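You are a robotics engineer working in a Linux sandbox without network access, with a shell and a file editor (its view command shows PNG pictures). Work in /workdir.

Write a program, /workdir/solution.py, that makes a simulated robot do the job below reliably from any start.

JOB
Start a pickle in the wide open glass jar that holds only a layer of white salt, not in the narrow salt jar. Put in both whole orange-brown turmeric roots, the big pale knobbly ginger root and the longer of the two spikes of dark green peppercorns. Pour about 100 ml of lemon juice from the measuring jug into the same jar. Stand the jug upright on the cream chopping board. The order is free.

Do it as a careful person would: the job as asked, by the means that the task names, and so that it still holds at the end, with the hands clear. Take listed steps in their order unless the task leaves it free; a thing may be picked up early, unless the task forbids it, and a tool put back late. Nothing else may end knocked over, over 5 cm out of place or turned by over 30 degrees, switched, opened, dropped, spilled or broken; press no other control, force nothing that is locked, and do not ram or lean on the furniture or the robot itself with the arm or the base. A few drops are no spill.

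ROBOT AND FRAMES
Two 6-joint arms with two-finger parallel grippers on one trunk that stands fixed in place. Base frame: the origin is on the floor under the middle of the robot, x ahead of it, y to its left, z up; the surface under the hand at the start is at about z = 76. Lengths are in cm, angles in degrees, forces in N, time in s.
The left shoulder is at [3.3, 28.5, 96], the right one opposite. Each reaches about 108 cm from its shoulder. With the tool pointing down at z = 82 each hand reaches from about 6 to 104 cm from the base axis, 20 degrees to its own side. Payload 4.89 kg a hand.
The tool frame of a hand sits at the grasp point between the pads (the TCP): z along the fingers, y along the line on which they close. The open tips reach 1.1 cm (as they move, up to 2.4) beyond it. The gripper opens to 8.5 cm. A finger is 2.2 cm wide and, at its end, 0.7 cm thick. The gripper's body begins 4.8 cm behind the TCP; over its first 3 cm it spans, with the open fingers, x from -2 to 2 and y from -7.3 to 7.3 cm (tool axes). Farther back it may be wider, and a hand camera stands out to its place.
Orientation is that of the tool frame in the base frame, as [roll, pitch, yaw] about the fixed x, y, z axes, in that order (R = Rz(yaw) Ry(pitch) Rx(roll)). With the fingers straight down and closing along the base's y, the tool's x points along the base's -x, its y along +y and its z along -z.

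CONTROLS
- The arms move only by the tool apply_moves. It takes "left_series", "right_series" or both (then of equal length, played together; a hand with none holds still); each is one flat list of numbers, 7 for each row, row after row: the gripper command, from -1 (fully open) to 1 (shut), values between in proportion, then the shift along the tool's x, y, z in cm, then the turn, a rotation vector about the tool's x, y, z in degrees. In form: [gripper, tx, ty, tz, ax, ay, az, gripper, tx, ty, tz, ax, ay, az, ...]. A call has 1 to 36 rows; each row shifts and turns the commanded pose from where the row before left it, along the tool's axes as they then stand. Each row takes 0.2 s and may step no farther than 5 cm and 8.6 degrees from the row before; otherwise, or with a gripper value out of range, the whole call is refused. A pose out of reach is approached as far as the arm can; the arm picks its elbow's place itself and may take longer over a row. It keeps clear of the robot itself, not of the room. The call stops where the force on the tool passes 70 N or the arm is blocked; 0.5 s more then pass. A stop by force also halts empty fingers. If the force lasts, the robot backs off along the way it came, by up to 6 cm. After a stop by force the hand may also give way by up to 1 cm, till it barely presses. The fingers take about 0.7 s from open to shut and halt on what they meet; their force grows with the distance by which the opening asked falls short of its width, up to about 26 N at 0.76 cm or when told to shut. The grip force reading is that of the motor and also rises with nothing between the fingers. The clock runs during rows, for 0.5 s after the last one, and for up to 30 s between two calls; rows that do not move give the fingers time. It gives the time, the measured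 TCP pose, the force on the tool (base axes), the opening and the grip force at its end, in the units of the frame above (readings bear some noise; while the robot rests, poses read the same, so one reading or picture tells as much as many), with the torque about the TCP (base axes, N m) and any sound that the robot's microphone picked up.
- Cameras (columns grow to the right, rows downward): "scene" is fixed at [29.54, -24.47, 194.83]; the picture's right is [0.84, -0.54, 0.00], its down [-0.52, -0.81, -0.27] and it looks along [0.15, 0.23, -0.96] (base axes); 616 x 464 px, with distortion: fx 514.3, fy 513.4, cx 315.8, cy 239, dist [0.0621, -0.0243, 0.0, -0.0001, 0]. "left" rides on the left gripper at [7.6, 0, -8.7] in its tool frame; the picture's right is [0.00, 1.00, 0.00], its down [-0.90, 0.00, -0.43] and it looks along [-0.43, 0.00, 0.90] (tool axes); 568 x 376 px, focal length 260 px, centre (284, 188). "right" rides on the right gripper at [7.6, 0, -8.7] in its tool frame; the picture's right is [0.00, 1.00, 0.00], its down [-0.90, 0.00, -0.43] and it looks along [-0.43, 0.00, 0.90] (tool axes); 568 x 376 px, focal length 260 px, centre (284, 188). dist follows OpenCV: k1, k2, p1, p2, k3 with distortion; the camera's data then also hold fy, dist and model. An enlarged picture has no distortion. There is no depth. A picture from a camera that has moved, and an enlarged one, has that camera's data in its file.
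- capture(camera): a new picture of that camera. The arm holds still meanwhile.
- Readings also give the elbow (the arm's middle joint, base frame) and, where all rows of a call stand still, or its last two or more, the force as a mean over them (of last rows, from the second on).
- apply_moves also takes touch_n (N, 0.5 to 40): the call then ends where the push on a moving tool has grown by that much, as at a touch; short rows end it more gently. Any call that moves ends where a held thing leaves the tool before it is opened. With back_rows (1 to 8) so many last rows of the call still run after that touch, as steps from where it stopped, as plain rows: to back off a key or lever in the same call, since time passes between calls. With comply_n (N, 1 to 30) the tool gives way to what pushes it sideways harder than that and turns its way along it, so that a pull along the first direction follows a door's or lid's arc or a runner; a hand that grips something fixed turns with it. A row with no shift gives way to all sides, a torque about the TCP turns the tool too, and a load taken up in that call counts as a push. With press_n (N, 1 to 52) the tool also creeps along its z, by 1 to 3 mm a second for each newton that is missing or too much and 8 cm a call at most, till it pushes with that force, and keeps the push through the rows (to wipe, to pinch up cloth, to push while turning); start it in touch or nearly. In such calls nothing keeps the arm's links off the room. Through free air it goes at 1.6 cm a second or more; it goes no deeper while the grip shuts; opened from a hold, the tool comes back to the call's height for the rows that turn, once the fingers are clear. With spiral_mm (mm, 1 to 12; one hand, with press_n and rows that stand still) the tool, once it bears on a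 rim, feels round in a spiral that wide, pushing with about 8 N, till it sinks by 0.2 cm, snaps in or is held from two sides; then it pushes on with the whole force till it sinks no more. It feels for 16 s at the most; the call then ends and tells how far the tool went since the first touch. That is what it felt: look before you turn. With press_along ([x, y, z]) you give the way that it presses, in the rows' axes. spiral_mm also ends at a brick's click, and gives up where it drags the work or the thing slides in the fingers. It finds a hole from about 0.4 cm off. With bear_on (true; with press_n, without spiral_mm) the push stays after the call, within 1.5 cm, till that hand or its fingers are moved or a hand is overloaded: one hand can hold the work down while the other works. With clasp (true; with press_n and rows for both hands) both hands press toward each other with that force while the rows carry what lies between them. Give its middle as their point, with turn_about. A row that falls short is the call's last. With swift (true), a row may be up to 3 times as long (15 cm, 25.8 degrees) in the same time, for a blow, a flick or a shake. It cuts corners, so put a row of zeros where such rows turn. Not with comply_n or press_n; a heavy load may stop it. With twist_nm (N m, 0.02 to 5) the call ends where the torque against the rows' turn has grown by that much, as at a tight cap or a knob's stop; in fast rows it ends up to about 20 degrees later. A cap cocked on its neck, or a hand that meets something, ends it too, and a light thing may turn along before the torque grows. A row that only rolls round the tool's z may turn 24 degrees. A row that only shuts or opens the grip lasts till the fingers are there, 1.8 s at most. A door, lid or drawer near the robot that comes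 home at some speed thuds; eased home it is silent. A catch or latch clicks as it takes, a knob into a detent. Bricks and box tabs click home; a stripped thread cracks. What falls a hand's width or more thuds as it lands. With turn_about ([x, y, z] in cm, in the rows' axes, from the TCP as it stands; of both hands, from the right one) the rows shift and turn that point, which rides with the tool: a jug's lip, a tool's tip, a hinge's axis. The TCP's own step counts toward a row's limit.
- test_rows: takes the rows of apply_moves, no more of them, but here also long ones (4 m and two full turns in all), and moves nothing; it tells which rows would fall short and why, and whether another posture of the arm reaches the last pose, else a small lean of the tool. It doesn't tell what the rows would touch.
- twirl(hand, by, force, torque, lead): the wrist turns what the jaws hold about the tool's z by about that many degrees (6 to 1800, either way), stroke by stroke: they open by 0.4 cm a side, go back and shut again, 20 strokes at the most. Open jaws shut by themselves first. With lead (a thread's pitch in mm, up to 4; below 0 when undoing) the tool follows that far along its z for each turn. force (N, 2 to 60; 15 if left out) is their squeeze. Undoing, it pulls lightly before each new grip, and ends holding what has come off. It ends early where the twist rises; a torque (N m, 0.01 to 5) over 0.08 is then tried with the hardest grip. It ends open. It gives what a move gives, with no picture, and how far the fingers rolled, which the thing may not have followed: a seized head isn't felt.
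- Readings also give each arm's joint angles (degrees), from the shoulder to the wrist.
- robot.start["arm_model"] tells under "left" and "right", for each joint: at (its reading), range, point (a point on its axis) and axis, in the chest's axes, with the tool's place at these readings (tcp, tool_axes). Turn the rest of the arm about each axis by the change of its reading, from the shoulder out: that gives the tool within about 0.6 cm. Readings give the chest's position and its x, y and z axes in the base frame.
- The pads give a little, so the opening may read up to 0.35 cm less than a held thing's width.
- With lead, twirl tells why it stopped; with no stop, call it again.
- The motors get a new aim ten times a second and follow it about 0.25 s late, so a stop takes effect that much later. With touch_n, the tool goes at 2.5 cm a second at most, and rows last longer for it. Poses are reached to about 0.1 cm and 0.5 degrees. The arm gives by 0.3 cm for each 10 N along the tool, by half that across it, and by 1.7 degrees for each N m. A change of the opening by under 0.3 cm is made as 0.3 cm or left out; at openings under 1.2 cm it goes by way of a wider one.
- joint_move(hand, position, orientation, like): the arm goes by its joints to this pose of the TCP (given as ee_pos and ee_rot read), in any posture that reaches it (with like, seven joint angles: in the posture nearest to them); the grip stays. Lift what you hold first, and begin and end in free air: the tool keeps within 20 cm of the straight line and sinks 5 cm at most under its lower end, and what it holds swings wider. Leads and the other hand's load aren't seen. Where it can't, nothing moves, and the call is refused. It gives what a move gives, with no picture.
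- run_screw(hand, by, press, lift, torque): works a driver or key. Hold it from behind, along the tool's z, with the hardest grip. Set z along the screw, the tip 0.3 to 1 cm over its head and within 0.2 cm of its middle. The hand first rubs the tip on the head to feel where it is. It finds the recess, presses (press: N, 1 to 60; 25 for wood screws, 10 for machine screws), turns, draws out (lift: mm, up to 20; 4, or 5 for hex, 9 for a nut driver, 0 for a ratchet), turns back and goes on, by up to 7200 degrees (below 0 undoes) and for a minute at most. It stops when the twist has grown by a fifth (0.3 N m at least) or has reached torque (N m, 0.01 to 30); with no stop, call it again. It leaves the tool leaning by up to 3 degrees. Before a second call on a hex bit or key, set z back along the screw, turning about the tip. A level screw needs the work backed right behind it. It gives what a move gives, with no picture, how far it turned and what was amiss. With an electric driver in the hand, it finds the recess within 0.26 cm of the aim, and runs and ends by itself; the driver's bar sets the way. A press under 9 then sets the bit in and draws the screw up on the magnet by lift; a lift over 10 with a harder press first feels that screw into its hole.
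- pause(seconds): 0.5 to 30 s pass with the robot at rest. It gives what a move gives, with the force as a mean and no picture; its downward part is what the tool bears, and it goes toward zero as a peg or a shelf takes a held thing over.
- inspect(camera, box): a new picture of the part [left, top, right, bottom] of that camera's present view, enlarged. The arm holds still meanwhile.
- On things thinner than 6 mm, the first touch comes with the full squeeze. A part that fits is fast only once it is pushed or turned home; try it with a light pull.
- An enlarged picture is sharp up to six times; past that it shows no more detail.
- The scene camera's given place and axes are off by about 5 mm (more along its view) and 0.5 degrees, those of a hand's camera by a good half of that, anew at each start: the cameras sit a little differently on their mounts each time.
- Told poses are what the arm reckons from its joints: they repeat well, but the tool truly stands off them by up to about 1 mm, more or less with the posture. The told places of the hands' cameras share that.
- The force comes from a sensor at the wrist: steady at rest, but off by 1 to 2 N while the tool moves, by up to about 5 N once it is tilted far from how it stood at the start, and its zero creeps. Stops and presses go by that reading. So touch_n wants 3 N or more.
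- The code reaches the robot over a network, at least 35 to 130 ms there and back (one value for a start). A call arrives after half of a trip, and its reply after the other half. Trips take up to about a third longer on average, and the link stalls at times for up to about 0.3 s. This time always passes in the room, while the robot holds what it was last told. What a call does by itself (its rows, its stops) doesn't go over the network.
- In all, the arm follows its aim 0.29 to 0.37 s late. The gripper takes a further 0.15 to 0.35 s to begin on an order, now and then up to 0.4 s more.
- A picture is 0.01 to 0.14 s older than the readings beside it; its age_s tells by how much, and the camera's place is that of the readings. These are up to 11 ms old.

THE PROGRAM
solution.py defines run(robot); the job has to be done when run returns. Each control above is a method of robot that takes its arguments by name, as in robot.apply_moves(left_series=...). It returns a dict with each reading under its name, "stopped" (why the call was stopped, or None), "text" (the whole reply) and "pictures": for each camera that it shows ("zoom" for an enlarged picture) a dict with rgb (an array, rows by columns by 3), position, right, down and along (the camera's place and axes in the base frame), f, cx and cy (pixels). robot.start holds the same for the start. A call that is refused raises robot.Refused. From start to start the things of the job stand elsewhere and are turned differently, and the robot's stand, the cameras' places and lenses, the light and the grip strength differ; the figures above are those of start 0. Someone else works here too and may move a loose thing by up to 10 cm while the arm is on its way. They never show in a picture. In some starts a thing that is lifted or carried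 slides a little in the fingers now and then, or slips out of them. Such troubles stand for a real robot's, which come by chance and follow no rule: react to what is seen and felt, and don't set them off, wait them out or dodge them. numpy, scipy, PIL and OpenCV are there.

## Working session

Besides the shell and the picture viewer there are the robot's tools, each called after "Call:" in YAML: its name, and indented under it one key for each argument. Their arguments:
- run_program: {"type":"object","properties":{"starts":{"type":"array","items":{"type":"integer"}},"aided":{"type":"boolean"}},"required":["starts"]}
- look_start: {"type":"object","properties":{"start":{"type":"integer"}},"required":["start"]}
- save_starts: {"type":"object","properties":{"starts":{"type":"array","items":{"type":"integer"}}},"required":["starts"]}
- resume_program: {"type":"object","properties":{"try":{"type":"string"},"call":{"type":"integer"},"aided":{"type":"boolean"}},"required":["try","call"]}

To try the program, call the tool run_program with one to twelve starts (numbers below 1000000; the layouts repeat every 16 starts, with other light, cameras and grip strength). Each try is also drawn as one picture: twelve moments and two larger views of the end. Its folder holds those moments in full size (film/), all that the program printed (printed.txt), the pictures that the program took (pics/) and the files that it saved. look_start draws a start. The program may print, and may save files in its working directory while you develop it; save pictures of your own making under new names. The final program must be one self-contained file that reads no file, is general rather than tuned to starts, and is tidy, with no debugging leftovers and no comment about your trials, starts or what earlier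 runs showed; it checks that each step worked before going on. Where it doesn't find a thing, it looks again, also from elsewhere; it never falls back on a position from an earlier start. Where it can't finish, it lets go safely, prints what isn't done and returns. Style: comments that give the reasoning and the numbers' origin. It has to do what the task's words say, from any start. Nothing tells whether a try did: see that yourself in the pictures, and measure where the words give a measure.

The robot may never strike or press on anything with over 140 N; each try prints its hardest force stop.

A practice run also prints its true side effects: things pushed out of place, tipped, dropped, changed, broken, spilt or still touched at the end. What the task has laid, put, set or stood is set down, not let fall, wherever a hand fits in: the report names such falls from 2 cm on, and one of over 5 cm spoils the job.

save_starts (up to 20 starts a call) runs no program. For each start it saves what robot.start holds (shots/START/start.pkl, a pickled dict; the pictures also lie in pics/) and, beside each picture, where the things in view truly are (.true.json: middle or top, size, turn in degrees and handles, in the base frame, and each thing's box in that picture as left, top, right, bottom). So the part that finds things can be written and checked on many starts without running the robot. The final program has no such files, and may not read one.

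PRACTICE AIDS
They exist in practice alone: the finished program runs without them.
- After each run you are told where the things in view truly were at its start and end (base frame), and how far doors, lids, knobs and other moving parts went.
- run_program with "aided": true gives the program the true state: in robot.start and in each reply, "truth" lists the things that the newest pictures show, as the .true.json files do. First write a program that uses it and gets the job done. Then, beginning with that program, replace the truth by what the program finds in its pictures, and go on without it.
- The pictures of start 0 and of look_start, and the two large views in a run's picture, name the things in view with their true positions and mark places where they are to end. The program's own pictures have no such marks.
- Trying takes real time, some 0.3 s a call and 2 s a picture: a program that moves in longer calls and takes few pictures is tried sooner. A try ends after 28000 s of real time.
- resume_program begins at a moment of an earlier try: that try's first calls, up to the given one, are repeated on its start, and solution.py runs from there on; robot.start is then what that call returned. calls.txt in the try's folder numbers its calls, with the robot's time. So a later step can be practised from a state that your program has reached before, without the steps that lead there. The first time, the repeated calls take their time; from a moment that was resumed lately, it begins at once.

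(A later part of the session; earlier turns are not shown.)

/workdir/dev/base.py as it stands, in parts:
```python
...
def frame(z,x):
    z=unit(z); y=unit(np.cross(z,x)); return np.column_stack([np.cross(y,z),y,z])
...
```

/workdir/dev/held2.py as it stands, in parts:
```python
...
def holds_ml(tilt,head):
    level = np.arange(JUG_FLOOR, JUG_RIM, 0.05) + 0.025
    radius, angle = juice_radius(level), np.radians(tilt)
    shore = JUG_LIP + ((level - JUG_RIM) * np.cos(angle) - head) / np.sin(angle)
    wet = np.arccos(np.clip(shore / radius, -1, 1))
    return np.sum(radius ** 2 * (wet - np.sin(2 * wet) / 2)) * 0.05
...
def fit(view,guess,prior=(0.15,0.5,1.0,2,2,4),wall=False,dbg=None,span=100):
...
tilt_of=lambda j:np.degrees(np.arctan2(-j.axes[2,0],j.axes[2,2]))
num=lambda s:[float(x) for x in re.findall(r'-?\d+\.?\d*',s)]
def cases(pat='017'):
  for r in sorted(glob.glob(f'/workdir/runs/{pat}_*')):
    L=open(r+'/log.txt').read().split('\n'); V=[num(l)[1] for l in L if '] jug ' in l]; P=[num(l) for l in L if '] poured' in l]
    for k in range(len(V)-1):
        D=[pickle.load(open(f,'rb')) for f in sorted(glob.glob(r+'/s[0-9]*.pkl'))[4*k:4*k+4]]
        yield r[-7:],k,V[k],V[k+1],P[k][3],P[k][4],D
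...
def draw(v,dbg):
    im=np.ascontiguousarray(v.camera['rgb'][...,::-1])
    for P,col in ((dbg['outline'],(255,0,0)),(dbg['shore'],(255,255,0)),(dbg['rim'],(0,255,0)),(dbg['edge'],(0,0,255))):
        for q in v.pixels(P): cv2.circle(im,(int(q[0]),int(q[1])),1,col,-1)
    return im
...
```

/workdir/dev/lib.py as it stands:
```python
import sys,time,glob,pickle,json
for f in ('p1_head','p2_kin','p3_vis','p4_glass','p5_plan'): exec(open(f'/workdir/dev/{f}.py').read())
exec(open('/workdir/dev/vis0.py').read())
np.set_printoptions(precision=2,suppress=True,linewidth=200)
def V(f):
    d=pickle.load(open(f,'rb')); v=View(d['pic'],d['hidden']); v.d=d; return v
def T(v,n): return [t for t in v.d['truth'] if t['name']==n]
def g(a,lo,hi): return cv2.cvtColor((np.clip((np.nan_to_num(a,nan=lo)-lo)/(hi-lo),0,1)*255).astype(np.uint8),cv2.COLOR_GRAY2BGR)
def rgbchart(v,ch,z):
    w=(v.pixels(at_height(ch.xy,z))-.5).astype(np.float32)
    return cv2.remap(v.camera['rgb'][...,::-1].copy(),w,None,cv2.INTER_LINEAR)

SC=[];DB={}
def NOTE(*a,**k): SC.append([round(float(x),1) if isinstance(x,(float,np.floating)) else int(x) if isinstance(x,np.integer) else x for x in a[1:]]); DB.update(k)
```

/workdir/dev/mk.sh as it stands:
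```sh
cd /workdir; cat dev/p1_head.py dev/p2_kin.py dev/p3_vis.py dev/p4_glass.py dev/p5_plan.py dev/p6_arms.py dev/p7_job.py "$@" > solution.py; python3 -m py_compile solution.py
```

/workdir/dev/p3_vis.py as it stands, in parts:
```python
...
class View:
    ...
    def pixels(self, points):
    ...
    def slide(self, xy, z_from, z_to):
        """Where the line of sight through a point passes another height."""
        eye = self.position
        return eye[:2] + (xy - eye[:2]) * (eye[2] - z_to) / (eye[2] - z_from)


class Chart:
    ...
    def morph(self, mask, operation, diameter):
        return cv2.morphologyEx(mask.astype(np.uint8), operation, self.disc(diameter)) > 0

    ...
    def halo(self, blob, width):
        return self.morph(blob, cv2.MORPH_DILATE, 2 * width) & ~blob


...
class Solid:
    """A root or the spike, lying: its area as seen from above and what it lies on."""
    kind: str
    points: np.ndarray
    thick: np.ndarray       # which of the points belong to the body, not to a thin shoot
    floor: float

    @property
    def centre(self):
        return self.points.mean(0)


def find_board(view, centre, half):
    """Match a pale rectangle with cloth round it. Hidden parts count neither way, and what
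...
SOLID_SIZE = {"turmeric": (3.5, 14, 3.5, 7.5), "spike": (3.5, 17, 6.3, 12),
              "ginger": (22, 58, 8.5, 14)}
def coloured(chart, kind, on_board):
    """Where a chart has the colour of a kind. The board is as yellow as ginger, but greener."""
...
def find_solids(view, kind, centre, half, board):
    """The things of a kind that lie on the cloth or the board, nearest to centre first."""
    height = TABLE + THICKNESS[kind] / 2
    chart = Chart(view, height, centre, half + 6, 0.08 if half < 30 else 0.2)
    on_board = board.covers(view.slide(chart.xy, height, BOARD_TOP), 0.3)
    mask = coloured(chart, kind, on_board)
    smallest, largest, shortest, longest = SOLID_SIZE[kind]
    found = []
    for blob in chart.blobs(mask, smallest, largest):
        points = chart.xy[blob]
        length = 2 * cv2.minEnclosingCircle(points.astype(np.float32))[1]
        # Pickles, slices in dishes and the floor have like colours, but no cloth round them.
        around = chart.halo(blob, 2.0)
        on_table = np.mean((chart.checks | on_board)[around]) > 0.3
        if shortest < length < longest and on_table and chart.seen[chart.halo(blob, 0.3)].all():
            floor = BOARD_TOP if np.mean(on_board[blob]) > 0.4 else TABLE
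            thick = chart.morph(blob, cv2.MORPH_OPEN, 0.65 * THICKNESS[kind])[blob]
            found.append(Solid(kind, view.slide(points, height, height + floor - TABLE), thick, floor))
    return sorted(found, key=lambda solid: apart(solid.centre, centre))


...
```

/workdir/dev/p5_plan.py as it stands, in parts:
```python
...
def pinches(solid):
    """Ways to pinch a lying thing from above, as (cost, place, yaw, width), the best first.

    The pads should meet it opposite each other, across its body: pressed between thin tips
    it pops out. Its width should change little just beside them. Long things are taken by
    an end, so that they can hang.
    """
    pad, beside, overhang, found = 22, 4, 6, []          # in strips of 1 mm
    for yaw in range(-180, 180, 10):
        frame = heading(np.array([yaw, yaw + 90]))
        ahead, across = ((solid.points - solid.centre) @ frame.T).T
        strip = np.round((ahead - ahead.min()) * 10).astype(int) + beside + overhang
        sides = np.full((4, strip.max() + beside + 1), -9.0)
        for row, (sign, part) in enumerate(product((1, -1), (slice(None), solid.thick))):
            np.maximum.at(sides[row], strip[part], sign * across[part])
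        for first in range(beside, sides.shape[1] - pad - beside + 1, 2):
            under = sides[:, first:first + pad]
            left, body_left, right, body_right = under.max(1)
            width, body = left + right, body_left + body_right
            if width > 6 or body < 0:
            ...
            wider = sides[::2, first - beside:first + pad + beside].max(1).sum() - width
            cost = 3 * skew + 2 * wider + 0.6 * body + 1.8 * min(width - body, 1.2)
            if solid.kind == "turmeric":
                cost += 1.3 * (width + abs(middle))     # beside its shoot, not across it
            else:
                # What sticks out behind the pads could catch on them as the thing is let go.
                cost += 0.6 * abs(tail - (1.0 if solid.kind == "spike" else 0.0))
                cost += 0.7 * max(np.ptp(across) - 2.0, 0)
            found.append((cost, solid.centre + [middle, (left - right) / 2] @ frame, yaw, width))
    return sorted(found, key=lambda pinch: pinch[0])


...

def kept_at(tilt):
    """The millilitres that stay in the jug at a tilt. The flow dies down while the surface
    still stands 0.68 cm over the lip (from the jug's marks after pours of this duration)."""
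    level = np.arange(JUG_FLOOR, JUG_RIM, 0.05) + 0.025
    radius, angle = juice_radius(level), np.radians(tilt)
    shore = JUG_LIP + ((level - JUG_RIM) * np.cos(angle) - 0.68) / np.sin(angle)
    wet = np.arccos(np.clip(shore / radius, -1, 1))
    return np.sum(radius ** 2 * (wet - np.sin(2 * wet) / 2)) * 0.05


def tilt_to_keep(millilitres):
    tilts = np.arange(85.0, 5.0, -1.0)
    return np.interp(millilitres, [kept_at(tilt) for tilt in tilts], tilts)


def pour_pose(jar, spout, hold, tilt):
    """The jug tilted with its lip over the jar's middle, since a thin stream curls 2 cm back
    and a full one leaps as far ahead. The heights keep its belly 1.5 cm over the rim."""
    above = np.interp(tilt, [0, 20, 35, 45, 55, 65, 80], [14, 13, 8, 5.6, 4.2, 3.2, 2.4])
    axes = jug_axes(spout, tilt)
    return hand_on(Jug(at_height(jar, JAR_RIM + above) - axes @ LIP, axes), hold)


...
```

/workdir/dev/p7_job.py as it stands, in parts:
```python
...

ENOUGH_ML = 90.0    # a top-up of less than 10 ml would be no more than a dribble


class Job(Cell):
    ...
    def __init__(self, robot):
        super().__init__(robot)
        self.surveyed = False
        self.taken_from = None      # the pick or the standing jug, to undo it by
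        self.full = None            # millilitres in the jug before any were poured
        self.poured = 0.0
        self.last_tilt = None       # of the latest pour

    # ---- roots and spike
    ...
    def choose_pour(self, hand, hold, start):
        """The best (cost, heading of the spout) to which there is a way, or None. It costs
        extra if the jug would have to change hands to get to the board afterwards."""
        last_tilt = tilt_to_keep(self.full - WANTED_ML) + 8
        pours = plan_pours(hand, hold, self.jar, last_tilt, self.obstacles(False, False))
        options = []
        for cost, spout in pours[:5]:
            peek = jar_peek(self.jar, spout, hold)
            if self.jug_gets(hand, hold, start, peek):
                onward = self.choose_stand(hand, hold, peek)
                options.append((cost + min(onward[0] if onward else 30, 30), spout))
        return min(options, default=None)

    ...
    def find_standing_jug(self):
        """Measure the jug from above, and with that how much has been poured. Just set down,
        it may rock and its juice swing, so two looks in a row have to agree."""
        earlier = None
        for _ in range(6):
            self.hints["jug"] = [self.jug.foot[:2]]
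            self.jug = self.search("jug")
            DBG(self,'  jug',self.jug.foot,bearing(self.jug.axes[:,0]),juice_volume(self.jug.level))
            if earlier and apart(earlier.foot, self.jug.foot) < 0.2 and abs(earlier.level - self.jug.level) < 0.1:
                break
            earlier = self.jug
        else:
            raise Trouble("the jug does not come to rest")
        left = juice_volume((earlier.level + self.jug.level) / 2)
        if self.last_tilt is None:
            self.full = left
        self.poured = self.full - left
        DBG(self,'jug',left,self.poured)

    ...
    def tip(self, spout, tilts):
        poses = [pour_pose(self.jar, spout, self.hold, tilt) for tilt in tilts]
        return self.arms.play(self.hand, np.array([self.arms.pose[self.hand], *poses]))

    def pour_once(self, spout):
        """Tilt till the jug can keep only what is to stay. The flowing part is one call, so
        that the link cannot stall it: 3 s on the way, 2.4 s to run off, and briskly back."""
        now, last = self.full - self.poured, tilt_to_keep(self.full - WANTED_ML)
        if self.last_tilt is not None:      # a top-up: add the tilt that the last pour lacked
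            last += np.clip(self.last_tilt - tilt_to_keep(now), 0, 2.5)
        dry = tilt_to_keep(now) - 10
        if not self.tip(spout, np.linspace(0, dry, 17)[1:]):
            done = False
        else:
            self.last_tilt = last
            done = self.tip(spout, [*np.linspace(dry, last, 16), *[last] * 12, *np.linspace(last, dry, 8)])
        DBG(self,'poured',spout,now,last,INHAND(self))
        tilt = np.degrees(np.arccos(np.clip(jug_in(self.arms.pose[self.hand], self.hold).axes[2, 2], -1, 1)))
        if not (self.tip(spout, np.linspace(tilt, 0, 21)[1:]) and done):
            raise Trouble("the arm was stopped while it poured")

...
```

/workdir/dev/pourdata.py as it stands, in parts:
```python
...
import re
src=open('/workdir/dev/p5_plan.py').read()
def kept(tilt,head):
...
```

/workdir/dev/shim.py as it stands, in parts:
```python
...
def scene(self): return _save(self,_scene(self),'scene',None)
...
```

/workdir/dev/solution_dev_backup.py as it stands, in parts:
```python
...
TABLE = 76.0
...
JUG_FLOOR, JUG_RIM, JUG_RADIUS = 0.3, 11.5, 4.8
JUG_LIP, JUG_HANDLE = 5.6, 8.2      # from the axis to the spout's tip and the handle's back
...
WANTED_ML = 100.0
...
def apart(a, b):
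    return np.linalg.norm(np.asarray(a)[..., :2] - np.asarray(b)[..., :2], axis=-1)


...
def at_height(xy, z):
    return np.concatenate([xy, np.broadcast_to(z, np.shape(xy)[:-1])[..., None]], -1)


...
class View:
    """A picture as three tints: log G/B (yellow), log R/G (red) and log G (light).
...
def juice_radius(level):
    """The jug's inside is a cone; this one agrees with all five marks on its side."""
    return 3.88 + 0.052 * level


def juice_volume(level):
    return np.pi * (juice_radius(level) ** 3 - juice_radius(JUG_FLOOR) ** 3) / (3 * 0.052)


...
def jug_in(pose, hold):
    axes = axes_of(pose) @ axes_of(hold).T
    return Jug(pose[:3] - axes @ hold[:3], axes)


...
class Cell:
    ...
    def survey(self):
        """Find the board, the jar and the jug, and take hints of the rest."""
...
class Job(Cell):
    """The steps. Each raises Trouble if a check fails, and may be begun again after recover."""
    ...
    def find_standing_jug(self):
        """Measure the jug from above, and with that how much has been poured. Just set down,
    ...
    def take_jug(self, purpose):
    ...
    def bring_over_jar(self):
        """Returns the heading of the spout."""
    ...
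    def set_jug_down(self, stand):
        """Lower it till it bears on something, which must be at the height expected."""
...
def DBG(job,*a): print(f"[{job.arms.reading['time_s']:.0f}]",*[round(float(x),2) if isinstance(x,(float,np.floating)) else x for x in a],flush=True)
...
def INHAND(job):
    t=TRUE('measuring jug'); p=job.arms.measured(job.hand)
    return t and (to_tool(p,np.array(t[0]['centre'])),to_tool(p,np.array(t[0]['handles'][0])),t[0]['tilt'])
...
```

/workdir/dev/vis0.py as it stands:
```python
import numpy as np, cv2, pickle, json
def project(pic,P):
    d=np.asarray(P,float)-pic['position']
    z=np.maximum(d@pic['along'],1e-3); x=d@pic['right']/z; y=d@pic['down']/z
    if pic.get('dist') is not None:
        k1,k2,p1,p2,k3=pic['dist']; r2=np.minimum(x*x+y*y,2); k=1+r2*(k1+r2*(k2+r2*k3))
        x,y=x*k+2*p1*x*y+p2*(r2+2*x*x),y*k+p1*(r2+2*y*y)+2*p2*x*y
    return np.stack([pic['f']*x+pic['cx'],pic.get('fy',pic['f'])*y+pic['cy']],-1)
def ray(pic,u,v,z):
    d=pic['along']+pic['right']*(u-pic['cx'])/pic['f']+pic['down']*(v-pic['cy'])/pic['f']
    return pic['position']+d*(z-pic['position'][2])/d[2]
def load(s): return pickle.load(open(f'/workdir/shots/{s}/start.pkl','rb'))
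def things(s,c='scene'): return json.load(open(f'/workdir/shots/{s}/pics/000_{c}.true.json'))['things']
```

View /tmp/a.png

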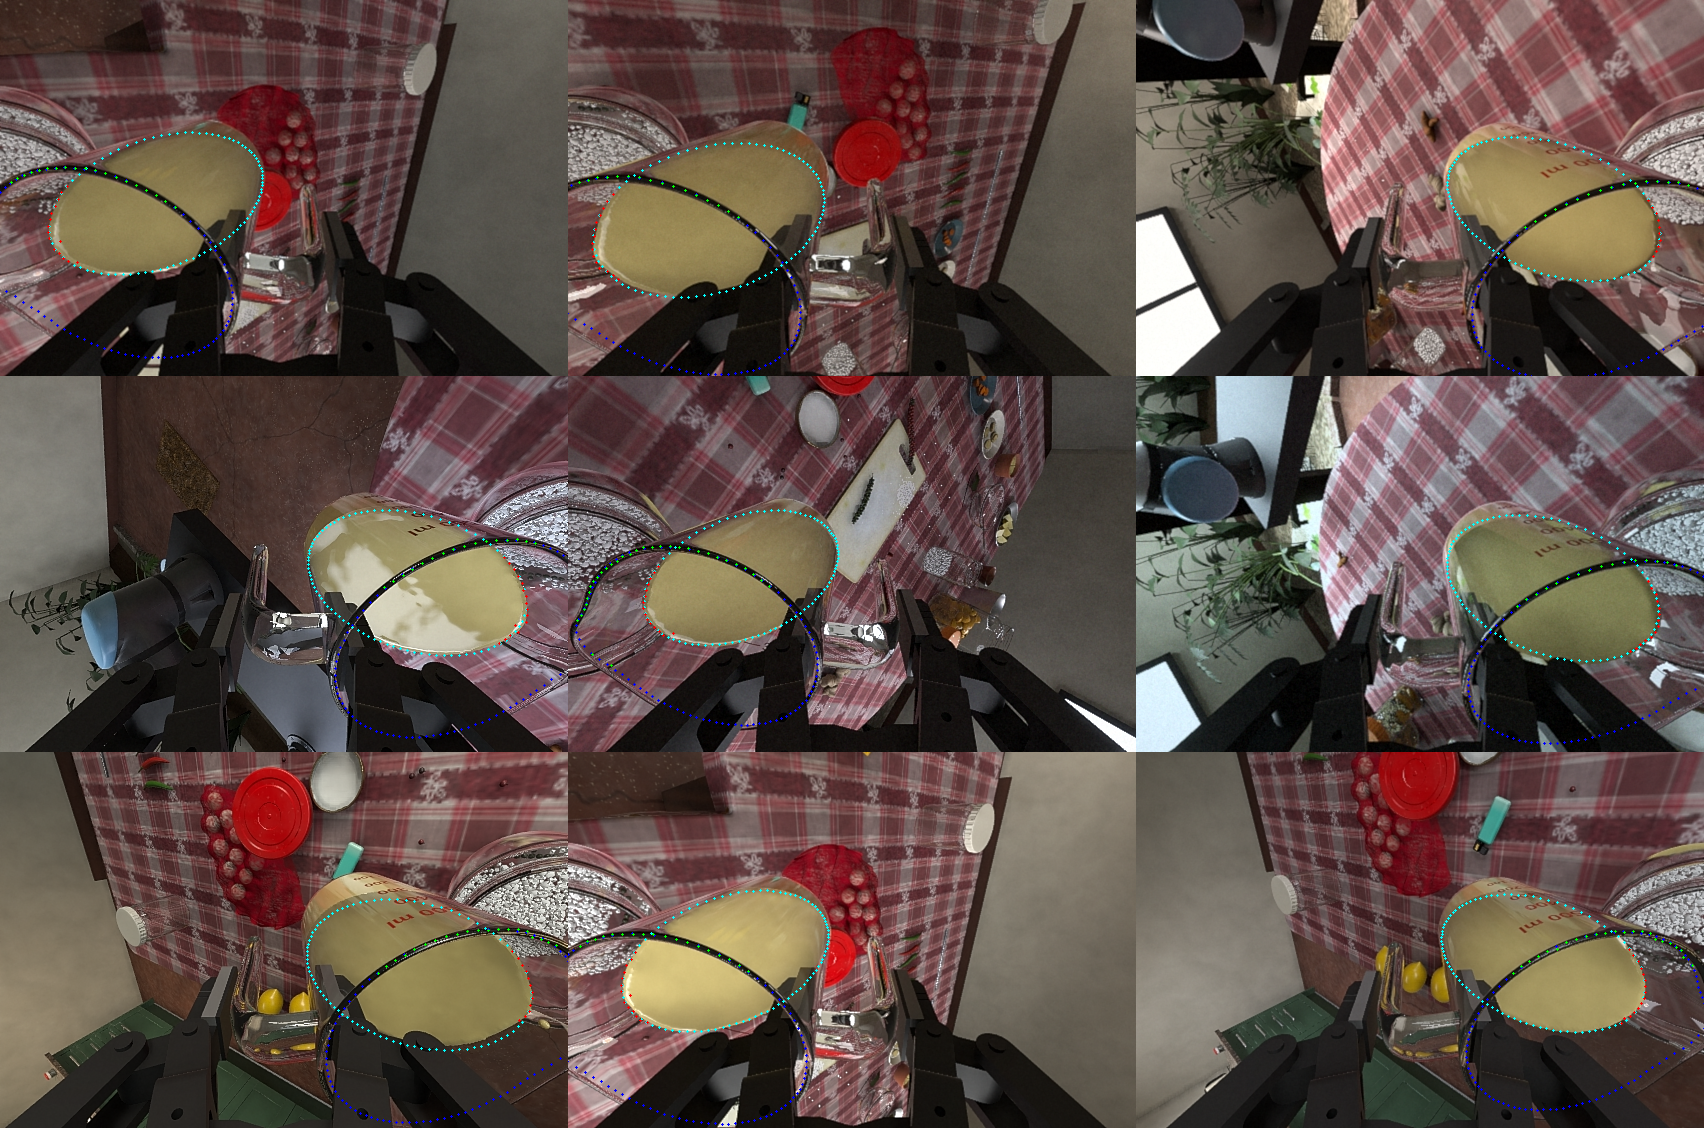

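```bash
cd /workdir; cat > dev/held3.py <<'E'
exec(open('/workdir/dev/held2.py').read().split("if __name__")[0])
def lev(ml): z=np.arange(0,11,.05); return np.interp(ml,juice_volume(z),z)
def up(d,ml,**kw):
    guess=jug_in(d['pose'],d['hold']); guess.level=lev(ml)
    v=View(d['pics'][0],d['hidden']); dbg={}; j=fit(v,guess,dbg=dbg,**kw)
    return j,dbg,v
if __name__=='__main__':
 for wall in (False,True):
  ims=[];res=[]
  for name,k,v0,v1,last,dry,D in cases():
    j,dbg,v=up(D[0],v0,wall=wall,span=200); j2,dbg2,v2=up(D[3],v1,wall=wall,span=200); ims+=[draw(v,dbg),draw(v2,dbg2)]
    a,b=juice_volume(j.level),juice_volume(j2.level); nom=v0-holds_ml(last,.75)
    if wall: print(name,k,D[1]['hold'][5],f'V {v0:.0f} fit {a:.0f} tilt {tilt_of(j):.2f} {tilt_of(j2):.2f} poured {v0-v1:.1f} diff {a-b:.1f} nom {nom:.1f}',dbg['p'],dbg['n'])
    res.append((k,v0-v1,a-b,nom,tilt_of(j),a-v0))
  res=np.array(res)
  for k in (0,1):
    r=res[res[:,0]==k]; c=np.polyfit(r[:,4],r[:,1]-r[:,3],1); print(k,[(round(np.mean(r[:,1]-r[:,i]),1),round(np.std(r[:,1]-r[:,i]),1)) for i in (2,3)],c,np.std(r[:,1]-r[:,3]-np.polyval(c,r[:,4])),'abs',r[:,5].mean(),r[:,5].std())
 ims=[i for k,i in enumerate(ims) if k%4<2][:12]; cv2.imwrite('/tmp/a.png',np.vstack([np.hstack(ims[i:i+3]) for i in range(0,len(ims),3)]))
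E
python3 dev/held3.py
```

```text
0 [(np.float64(2.0), np.float64(16.8)), (np.float64(7.2), np.float64(9.4))] [-0.61  8.04] 9.269255485503924 abs 5.620130822653048 31.124208901660012
1 [(np.float64(2.5), np.float64(6.5)), (np.float64(12.6), np.float64(10.2))] [-0.32 12.97] 10.142468729890176 abs 12.638542513459889 38.15282430159899
start11 0 90.0 V 258 fit 280 tilt 4.77 2.84 poured 114.9 diff 135.4 nom 99.9 [ 0.07  0.03 -0.09  0.7   4.77  0.15  0.41] (20, 20, 40, 32)
start11 1 90.0 V 143 fit 155 tilt 3.60 3.46 poured 27.2 diff 26.4 nom 9.6 [ 0.21  0.12 -0.31  0.69  3.7   0.51  0.24] (20, 20, 40, 33)
start16 0 90.0 V 336 fit 341 tilt 1.72 -0.20 poured 94.3 diff 99.3 nom 100.0 [-0.07  0.01  0.35  0.53  1.92  0.08  0.09] (16, 16, 34, 27)
start16 1 90.0 V 242 fit 245 tilt 0.45 0.56 poured 11.8 diff 9.8 nom 6.5 [-0.06  0.01  0.37  0.96  0.45  0.07  0.05] (15, 15, 42, 38)
start17 0 -90.0 V 241 fit 288 tilt 4.90 0.10 poured 106.3 diff 153.2 nom 99.9 [-0.67  0.07  0.72  1.37  4.91  1.12  0.86] (15, 15, 30, 20)
start17 1 -90.0 V 135 fit 185 tilt 4.04 3.59 poured 25.3 diff 32.6 nom 10.0 [-0.46  0.06  0.58  0.94  3.95  0.56  0.96] (15, 15, 29, 20)
start18 0 -90.0 V 295 fit 280 tilt 0.76 0.91 poured 116.2 diff 108.7 nom 99.9 [-0.23  0.14 -0.27 -1.01  0.75  0.95 -0.29] (16, 16, 43, 30)
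start18 1 90.0 V 179 fit 195 tilt 0.32 -0.60 poured 11.1 diff 28.5 nom 8.1 [-0.13  0.11  0.26 -0.24  0.53  0.68  0.3 ] (15, 13, 38, 25)
start19 0 90.0 V 247 fit 236 tilt 0.66 1.48 poured 107.2 diff 105.4 nom 99.9 [-0.06  0.08 -0.19  1.76  0.64 -0.9  -0.21] (15, 15, 43, 29)
start19 1 90.0 V 140 fit 100 tilt -2.40 -2.33 poured 9.0 diff 3.9 nom 9.7 [-0.29 -0.09  0.82  3.03 -2.11 -0.59 -0.79] (13, 13, 46, 33)
start20 0 -90.0 V 282 fit 331 tilt 4.68 3.46 poured 91.4 diff 108.4 nom 99.9 [-0.48  0.06  0.39  2.34  4.79  0.56  0.88] (19, 19, 32, 20)
start20 1 -90.0 V 191 fit 219 tilt 2.41 2.13 poured 15.5 diff 21.8 nom 7.8 [-0.29  0.05  0.49  0.33  2.31  0.37  0.53] (20, 20, 37, 30)
start21 0 -90.0 V 335 fit 329 tilt -0.21 -0.26 poured 101.9 diff 117.7 nom 99.9 [-0.16 -0.18  0.32 -1.33 -0.4  -1.12 -0.11] (16, 13, 14, 10)
start21 1 -90.0 V 233 fit 238 tilt 0.01 -0.57 poured 18.8 diff 44.9 nom 6.6 [-0.28 -0.13  0.48 -1.41  0.02 -0.97  0.09] (15, 12, 23, 17)
start22 0 90.0 V 236 fit 271 tilt 3.21 3.47 poured 93.5 diff 97.4 nom 99.8 [-0.    0.09  0.03 -0.72  3.21  0.49  0.65] (21, 19, 47, 41)
start22 1 90.0 V 142 fit 156 tilt 1.39 1.42 poured 12.2 diff 14.9 nom 9.6 [0.09 0.06 0.02 0.51 1.29 0.31 0.27] (20, 17, 48, 45)
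start23 0 -90.0 V 265 fit 311 tilt 3.94 -0.36 poured 111.7 diff 172.7 nom 99.8 [-0.4  -0.    0.23  0.83  3.94 -0.05  0.84] (18, 14, 24, 16)
start23 1 90.0 V 153 fit 201 tilt 3.52 -1.06 poured 14.6 diff 85.8 nom 9.2 [ 0.39  0.29 -0.67 -2.37  3.59  1.4   0.92] (20, 14, 52, 47)
start24 0 90.0 V 319 fit 241 tilt -3.13 -2.64 poured 113.7 diff 118.1 nom 99.9 [-0.55 -0.23  1.57  7.07 -3.22 -1.81 -1.41] (13, 10, 34, 29)
start24 1 90.0 V 205 fit 129 tilt -2.55 -2.28 poured 34.7 diff 29.1 nom 7.3 [-0.54 -0.24  1.27  5.03 -2.74 -2.28 -1.45] (12, 11, 42, 30)
start25 0 -90.0 V 296 fit 296 tilt -0.10 0.00 poured 113.2 diff 113.2 nom 100.0 [ 0.  0. -0.  0.  0.  0.  0.] (16, 11, 18, 1)
start25 1 -90.0 V 182 fit 170 tilt 0.30 -0.32 poured 31.1 diff 38.5 nom 8.0 [ 0.01 -0.13 -0.51 -1.12  0.3  -0.68 -0.25] (20, 15, 32, 23)
start31 0 90.0 V 278 fit 290 tilt 4.05 3.27 poured 121.1 diff 120.6 nom 99.9 [ 0.01 -0.66  0.07  0.99  3.98  9.87  0.21] (25, 21, 34, 26)
start31 1 90.0 V 157 fit 165 tilt 2.70 2.38 poured 41.1 diff 41.4 nom 9.0 [-0.01  0.13 -0.56  0.46  2.29 -1.    0.15] (30, 28, 46, 27)
0 [(np.float64(-13.7), np.float64(19.9)), (np.float64(7.2), np.float64(9.4))] [-0.61  8.51] 9.26888112812979 abs 8.77321326469169 34.21537606091456
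1 [(np.float64(-10.4), np.float64(20.4)), (np.float64(12.6), np.float64(10.2))] [ 0.4  12.12] 10.138605803756366 abs 4.583000200687373 33.54034980297269
```

View /tmp/a.png

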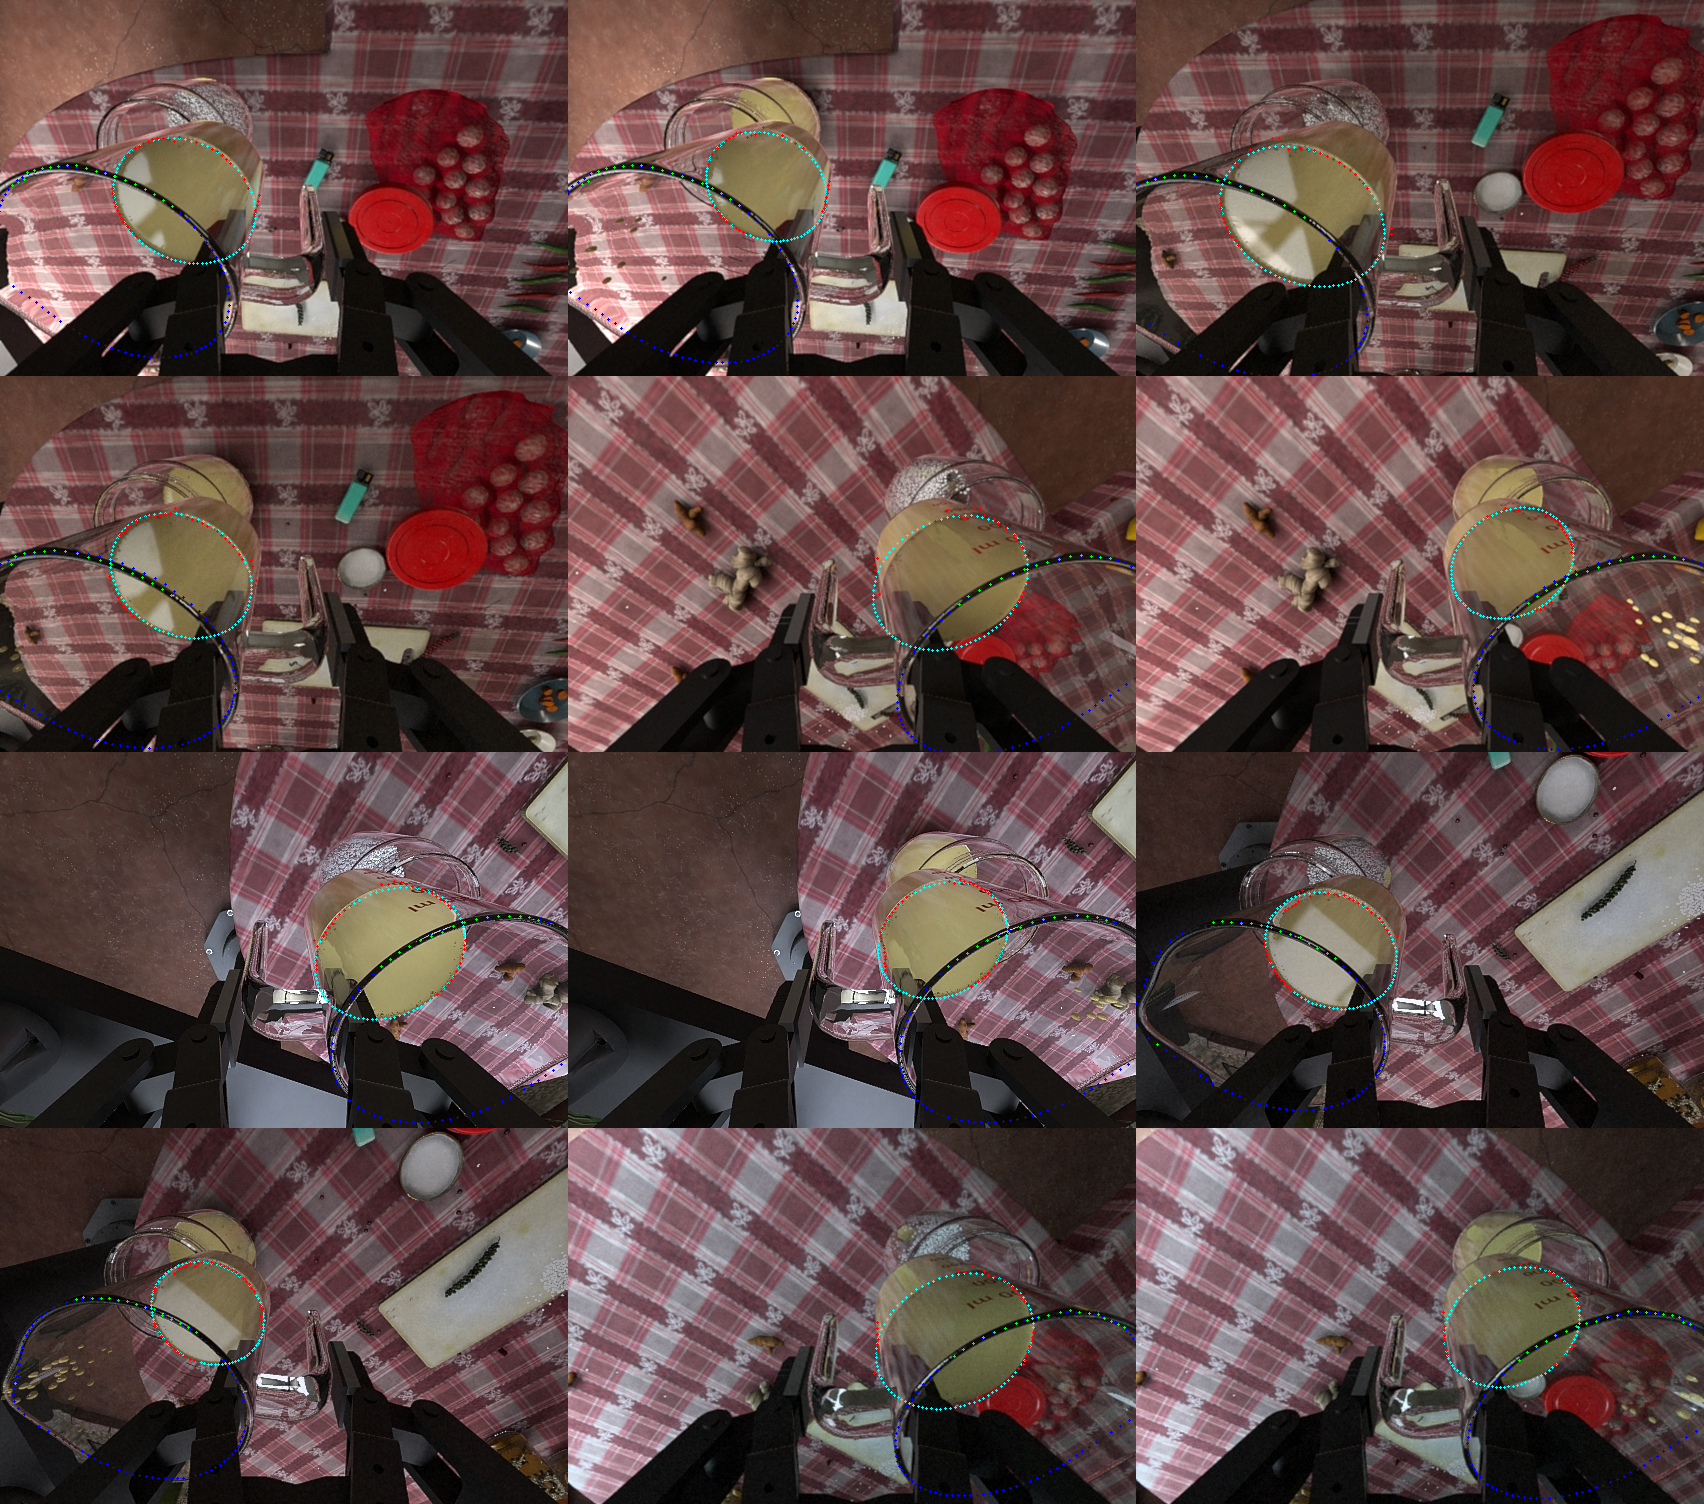

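```bash
cd /workdir; cat > dev/flow.py <<'E'
exec(open('/workdir/dev/held2.py').read().split("if __name__")[0])
from scipy.interpolate import RegularGridInterpolator as RGI
TT=np.arange(20,86,1.); VV=np.arange(20,400,5.); hs=np.arange(-6,5,.05)
HH=RGI((TT,VV),np.array([np.interp(VV,[holds_ml(t,h) for h in hs],hs) for t in TT]),bounds_error=False,fill_value=None)
def ttk(ml,head):
    t=np.arange(85.,5,-1); return np.interp(ml,[holds_ml(x,head) for x in t],t)
def data():
  rows=[]
  for r in sorted(glob.glob('/workdir/runs/01[457]_*')):
    head=0.8 if '014_' in r else 0.68
    L=open(r+'/log.txt').read().replace('array','').split('\n'); k=0
    for i,l in enumerate(L):
        if '] poured' not in l: continue
        n=num(l); now,last,tilt=n[2],n[3],n[-1]; k+=1
        nxt=[x for x in L[i:] if '] jug' in x]
        if not nxt: continue
        dry=ttk(now,head)-10
        rows.append((r[-11:],k,now,now-num(nxt[0])[-2],tilt-dry,np.array([*np.linspace(dry,last,16),*[last]*12,*np.linspace(last,dry,8)])))
  return rows
def sim(now,prof,C,n,h0,sub=4):
    prof=np.array(prof); v=np.array(now,float).copy(); x=np.arange(0,prof.shape[1]-1,1/sub)
    for t in np.array([np.interp(x,np.arange(prof.shape[1]),p) for p in prof]).T:
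        v=v-C*np.maximum(HH(np.stack([t,v],1))-h0,0)**n*0.2/sub
    return now-v
if __name__=='__main__':
  R=data(); now=np.array([r[2] for r in R]); got=np.array([r[3] for r in R]); dt=np.array([r[4] for r in R]); P=np.array([r[5] for r in R]); K=np.array([r[1] for r in R])
  print(len(R),'tilt err',[(dt[K==k].mean().round(2),dt[K==k].std().round(2)) for k in (1,2)])
  for n in (1.5,2,2.5,3):
   for free in (0,1):
    f=least_squares(lambda p:sim(now,P+p[2]*dt[:,None],p[0],n,p[1]*free)-got,[25,0,0.9]); e=f.fun
    e0=sim(now,P,f.x[0],n,f.x[1]*free)-got
    print(n,free,f.x,[(e[K==k].mean().round(1),e[K==k].std().round(1)) for k in (1,2)],'trend',np.polyfit(now[K==1],e[K==1],1)[0].round(3),'open',[(e0[K==k].mean().round(1),e0[K==k].std().round(1)) for k in (1,2)])
E
python3 dev/flow.py
```

```text
50 tilt err [(np.float64(-0.02), np.float64(1.0)), (np.float64(-0.4), np.float64(0.87))]
1.5 0 [21.55  0.    1.18] [(np.float64(-2.1), np.float64(5.3)), (np.float64(8.2), np.float64(4.6))] trend -0.009 open [(np.float64(-1.9), np.float64(10.8)), (np.float64(11.6), np.float64(10.1))]
1.5 1 [45.07  0.34  0.94] [(np.float64(0.1), np.float64(5.1)), (np.float64(-0.1), np.float64(4.6))] trend -0.009 open [(np.float64(0.3), np.float64(10.6)), (np.float64(3.0), np.float64(9.9))]
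2 0 [22.15  0.02  1.03] [(np.float64(-1.0), np.float64(5.2)), (np.float64(4.1), np.float64(4.8))] trend -0.011 open [(np.float64(-0.8), np.float64(10.7)), (np.float64(7.2), np.float64(10.0))]
2 1 [38.22  0.21  0.93] [(np.float64(0.2), np.float64(5.1)), (np.float64(-0.1), np.float64(4.8))] trend -0.009 open [(np.float64(0.4), np.float64(10.6)), (np.float64(2.8), np.float64(10.0))]
2.5 0 [22.99  0.    0.95] [(np.float64(-0.2), np.float64(5.1)), (np.float64(1.1), np.float64(4.9))] trend -0.011 open [(np.float64(0.0), np.float64(10.6)), (np.float64(4.0), np.float64(10.0))]
2.5 1 [28.78  0.08  0.92] [(np.float64(0.2), np.float64(5.1)), (np.float64(-0.1), np.float64(4.9))] trend -0.01 open [(np.float64(0.4), np.float64(10.6)), (np.float64(2.7), np.float64(10.0))]
3 0 [24.2  0.   0.9] [(np.float64(0.5), np.float64(5.1)), (np.float64(-1.0), np.float64(5.0))] trend -0.009 open [(np.float64(0.7), np.float64(10.6)), (np.float64(1.7), np.float64(10.0))]
3 1 [19.69 -0.06  0.92] [(np.float64(0.2), np.float64(5.1)), (np.float64(-0.2), np.float64(5.0))] trend -0.01 open [(np.float64(0.5), np.float64(10.6)), (np.float64(2.6), np.float64(10.0))]
```

```bash
cd /workdir/dev; python3 - <<'E'
import re
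p=open('p5_plan.py').read()
a=p.index('def kept_at'); b=p.index('def pour_pose')
p=p[:a]+'''def contents(tilt, head):
    """The millilitres in the tilted jug when their surface stands head cm over the lip."""
    level = np.arange(JUG_FLOOR, JUG_RIM, 0.05)[:, None] + 0.025
    radius, angle = juice_radius(level), np.radians(tilt)
    shore = JUG_LIP + ((level - JUG_RIM) * np.cos(angle) - head) / np.sin(angle)
    wet = np.arccos(np.clip(shore / radius, -1, 1))
    return np.sum(radius ** 2 * (wet - np.sin(2 * wet) / 2), axis=0) * 0.05


def poured_by(tilts, millilitres):
    """What runs out in rows of 0.2 s at some tilts. The spout is a V-notch weir; its
    constant, in ml/s at a head of 1 cm, was gauged against the jug's own marks."""
    heads, left = np.arange(0, 4, 0.1), millilitres
    for tilt in tilts:
        left -= 0.2 * 23.0 * np.interp(left, contents(tilt, heads), heads) ** 2.5
    return millilitres - left


def pour_tilts(millilitres, amount):
    """Tilts, row by row, that pour an amount: from 5 degrees before the juice reaches the
    lip, on to a peak and back.

    The jug sits in the fingers to about a degree, which is worth 11 ml if the flow is left
    to die down. A small amount is therefore a brief dip, in which it is worth half of that.
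    """
    steep = np.arange(89.0, 5.0, -1.0)
    dry = np.interp(millilitres, contents(steep, 0.0), steep) - 5
    rows = round(amount / 8)

    def profile(peak):
        return [*np.linspace(dry, peak, 4 + rows), *[peak] * rows,
                *np.linspace(peak, dry, 4 + rows // 3)]

    peaks = dry + np.arange(5, 35, 1.0)
    return profile(np.interp(amount, [poured_by(profile(peak), millilitres) for peak in peaks], peaks))


'''+p[b:]
p=p.replace('''        strip = np.round(''','''        others = (solid.neighbours - solid.centre) @ frame.T
        strip = np.round(''')
p=p.replace('''            found.append((cost, solid.centre + [middle, (left - right) / 2] @ frame, yaw, width))''',
'''            place = [middle, (left - right) / 2]
            cost += 10 * np.any(np.all(np.abs(others - place) < [1.5, width / 2 + 3.2], axis=1))
            found.append((cost, solid.centre + place @ frame, yaw, width))''')
p=p.replace('''an end, so that they can hang.
''','''an end, so that they can hang. The open fingers should not come down on a neighbour.
''')
open('p5_plan.py','w').write(p)

p=open('p3_vis.py').read()
p=p.replace('''    floor: float

    @property''','''    floor: float
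    neighbours: np.ndarray  # points of the roots close by

    @property''')
p=p.replace('''    smallest, largest, shortest, longest = SOLID_SIZE[kind]
''','''    roots = coloured(chart, "turmeric", on_board) | coloured(chart, "ginger", on_board)
    roots = chart.morph(roots, cv2.MORPH_OPEN, 0.8)
    smallest, largest, shortest, longest = SOLID_SIZE[kind]
''')
p=p.replace('''            found.append(Solid(kind, view.slide(points, height, height + floor - TABLE), thick, floor))''',
'''            neighbours = chart.xy[roots & chart.halo(chart.morph(blob, cv2.MORPH_DILATE, 0.6), 3.5)]
            points = view.slide(points, height, height + floor - TABLE)
            found.append(Solid(kind, points, thick, floor, neighbours[::4]))''')
open('p3_vis.py','w').write(p)

p=open('p7_job.py').read()
p=p.replace('''ENOUGH_ML = 90.0    # a top-up of less than 10 ml would be no more than a dribble
''','''# A first pour is good to about 10 ml. Juice cannot be taken back, so it aims that much short.
FIRST_ML = 92.0
ENOUGH_ML = 90.0    # a top-up of less than 10 ml would be no more than a dribble
''')
p=p.replace('''        self.last_tilt = None       # of the latest pour
''','''        self.has_poured = False
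''')
p=p.replace("last_tilt = tilt_to_keep(self.full - WANTED_ML) + 8","last_tilt = max(pour_tilts(self.full, WANTED_ML)) + 6")
p=p.replace("if self.last_tilt is None:","if not self.has_poured:")
a=p.index('    def pour_once'); b=p.index("        tilt = np.degrees(np.arccos(np.clip(jug_in")
p=p[:a]+'''    def pour_once(self, spout):
        """The flowing part is one call, so that a stall of the link cannot prolong it."""
        amount = min(WANTED_ML - self.poured, FIRST_ML)
        tilts = pour_tilts(self.full - self.poured, amount)
        done = self.tip(spout, np.linspace(0, tilts[0], 17)[1:])
        if done:
            self.has_poured = True
            done = self.tip(spout, tilts)
        DBG(self,'poured',spout,self.full-self.poured,amount,tilts[0],INHAND(self))
'''+p[b:]
open('p7_job.py','w').write(p)
E
cat > t3.py <<'E'
exec(open('/workdir/dev/flow.py').read().split("if __name__")[0])
R=data(); 
e=np.array([(r[1],poured_by(r[5]+r[4]*0.95,r[2])-r[3],poured_by(r[5],r[2])-r[3]) for r in R])
for k in (1,2): print(e[e[:,0]==k].mean(0),e[e[:,0]==k].std(0))
for ml,a in ((240,92),(340,92),(200,10),(200,15),(160,25),(250,35),(150,60)):
    t0=time.time(); t=np.array(pour_tilts(ml,a)); print(ml,a,len(t),t[0].round(1),t.max().round(1),[round(poured_by(t+d,ml),1) for d in (-1,0,1)],time.time()-t0)
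E
python3 t3.py
cat > spiketest.py <<'E'
exec(open('/workdir/dev/lib.py').read())
from collections import Counter
fs=sorted(glob.glob('/workdir/runs/01[45]_*/v*.pkl')); n=0; ims=[]
for f in fs:
    d=pickle.load(open(f,'rb'))
    if d['camera']=='scene' or d['pic']['f']>300 or d['pose'][0]<70 or d['loaded']: continue
    v=View(d['pic'],d['hidden']); B=[t for t in d['truth'] if t['name']=='chopping board' and 'top' in t]
    if not B: continue
    b=find_board(v,np.array(B[0]['top'][:2]),12)
    if not b: continue
    n+=1
    sp=[np.array(t['centre']) for t in d['truth'] if t['name']=='green pepper spike' and t['centre'][2]>76.9]
    for s in find_solids(v,'spike',b.centre,22,b):
        if not any(apart(s.centre,p)<2 for p in sp):
            print(f[-42:],s.centre,apart(s.centre,b.centre).round(1),len(s.points)*.0064,len(s.neighbours))
            q=v.pixels(at_height(s.centre,76.5)).astype(int); im=np.pad(d['pic']['rgb'][...,::-1],((60,60),(60,60),(0,0)))[q[1]:q[1]+120,q[0]:q[0]+120]; ims.append(cv2.resize(im,(240,240)))
        elif len(s.neighbours): print('true with neighbours',f[-42:],len(s.neighbours))
print(n)
ims=ims[:24]; ims+=[ims[0]*0]*(-len(ims)%6) if ims else []
if ims: cv2.imwrite('/tmp/a.png',np.vstack([np.hstack(ims[i:i+6]) for i in range(0,len(ims),6)]))
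E
python3 spiketest.py
```

```text
77Traceback (most recent call last):
  File "/workdir/dev/t3.py", line 1, in <module>
    exec(open('/workdir/dev/flow.py').read().split("if __name__")[0])
    ~~~~^^^^^^^^^^^^^^^^^^^^^^^^^^^^^^^^^^^^^^^^^^^^^^^^^^^^^^^^^^^^^
  File "<string>", line 1
    exec(open('/workdir/dev/held2.py').read().split("
                                                    ^
SyntaxError: unterminated string literal (detected at line 1)
```

```bash
cd /workdir/dev; sed -i "1s/.*/exec(open('\/workdir\/dev\/flow.py').read().rsplit('if __name__',1)[0])/" t3.py; python3 t3.py
sed -i "s/ or d\['pose'\]\[0\]<70 or d\['loaded'\]: continue/ or d['pose'][0]<60: continue/; s/find_solids(v,'spike',b.centre,22,b)/find_solids(v,'spike',b.centre+[8,0],29,b)/" spiketest.py; python3 spiketest.py
```

```text
[1.   1.6  1.82] [ 0.    5.18 10.59]
[2.   1.66 4.57] [0.   4.82 9.99]
240 92 36 44.8 62.2 [np.float64(81.4), np.float64(92.0), np.float64(102.6)] 0.17356657981872559
340 92 36 35.2 53.9 [np.float64(80.7), np.float64(92.0), np.float64(103.5)] 0.17147183418273926
200 10 10 48.1 59.4 [np.float64(6.5), np.float64(9.9), np.float64(14.2)] 0.04822254180908203
200 15 12 48.1 59.8 [np.float64(10.3), np.float64(14.9), np.float64(20.4)] 0.05801749229431152
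160 25 15 51.5 64.6 [np.float64(18.9), np.float64(25.0), np.float64(31.7)] 0.07109212875366211
250 35 17 43.9 57.8 [np.float64(27.2), np.float64(35.0), np.float64(43.4)] 0.08106231689453125
150 60 26 52.4 68.3 [np.float64(51.5), np.float64(60.0), np.float64(68.5)] 0.12650418281555176
112
```

```bash
cd /workdir/dev; sed -i 's/0.2 \* 23.0 \*/0.2 * 22.0 */' p5_plan.py; cat > exp3.py <<'E'

def _run(robot):
    global WANTED_ML
    job=Job(robot); job.survey()
    ch=[t for t in robot.start['truth'] if 'chil' in t['name']]; print(ch)
    job.find_standing_jug()
    for amount in (100,12,28,18):
        WANTED_ML=100.; job.take_jug(job.choose_pour); spout=job.bring_over_jar()
        WANTED_ML=job.poured+amount
        job.pour_once(spout)
        job.set_jug_down(job.taken_from); job.find_standing_jug()
    print('Done',job.poured)
E
cd ..; sh dev/mk.sh dev/shim.py dev/exp3.py; python3 - <<'E'
import json,glob
for n in (0,3):
  for f in glob.glob(f'/workdir/shots/{n}/pics/*scene.true.json'):
    t=json.load(open(f)); t=t if isinstance(t,list) else t.get('things',t)
    print([(x['name'],x.get('centre',x.get('top'))) for x in t])
E
```

```text
[('turmeric root', [25.2, -8.9, 76.8]), ('wide jar', [61.4, 14.3, 83.6]), ('turmeric root', [59.3, -24.4, 76.8]), ('ginger root', [50.5, -33.6, 77.4]), ('green pepper spike', [76.7, -8.7, 77.4]), ('measuring jug', [39.8, -5.8, 81.8]), ('chopping board', [79.8, -12.8, 76.8]), ('orange lid', [68.0, -44.0, 88.9]), ('small pickle jar', [68.0, -44.0, 82.9]), ('big pickle jar', [75.0, -58.0, 86.2])]
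[('turmeric root', [77.9, -6.7, 76.8]), ('wide jar', [56.7, 16.3, 83.6]), ('turmeric root', [48.9, -12.7, 76.8]), ('ginger root', [83.9, -21.2, 77.4]), ('green pepper spike', [91.1, 14.8, 77.4]), ('measuring jug', [66.6, -0.8, 81.8]), ('chopping board', [93.8, 12.1, 76.8])]
```

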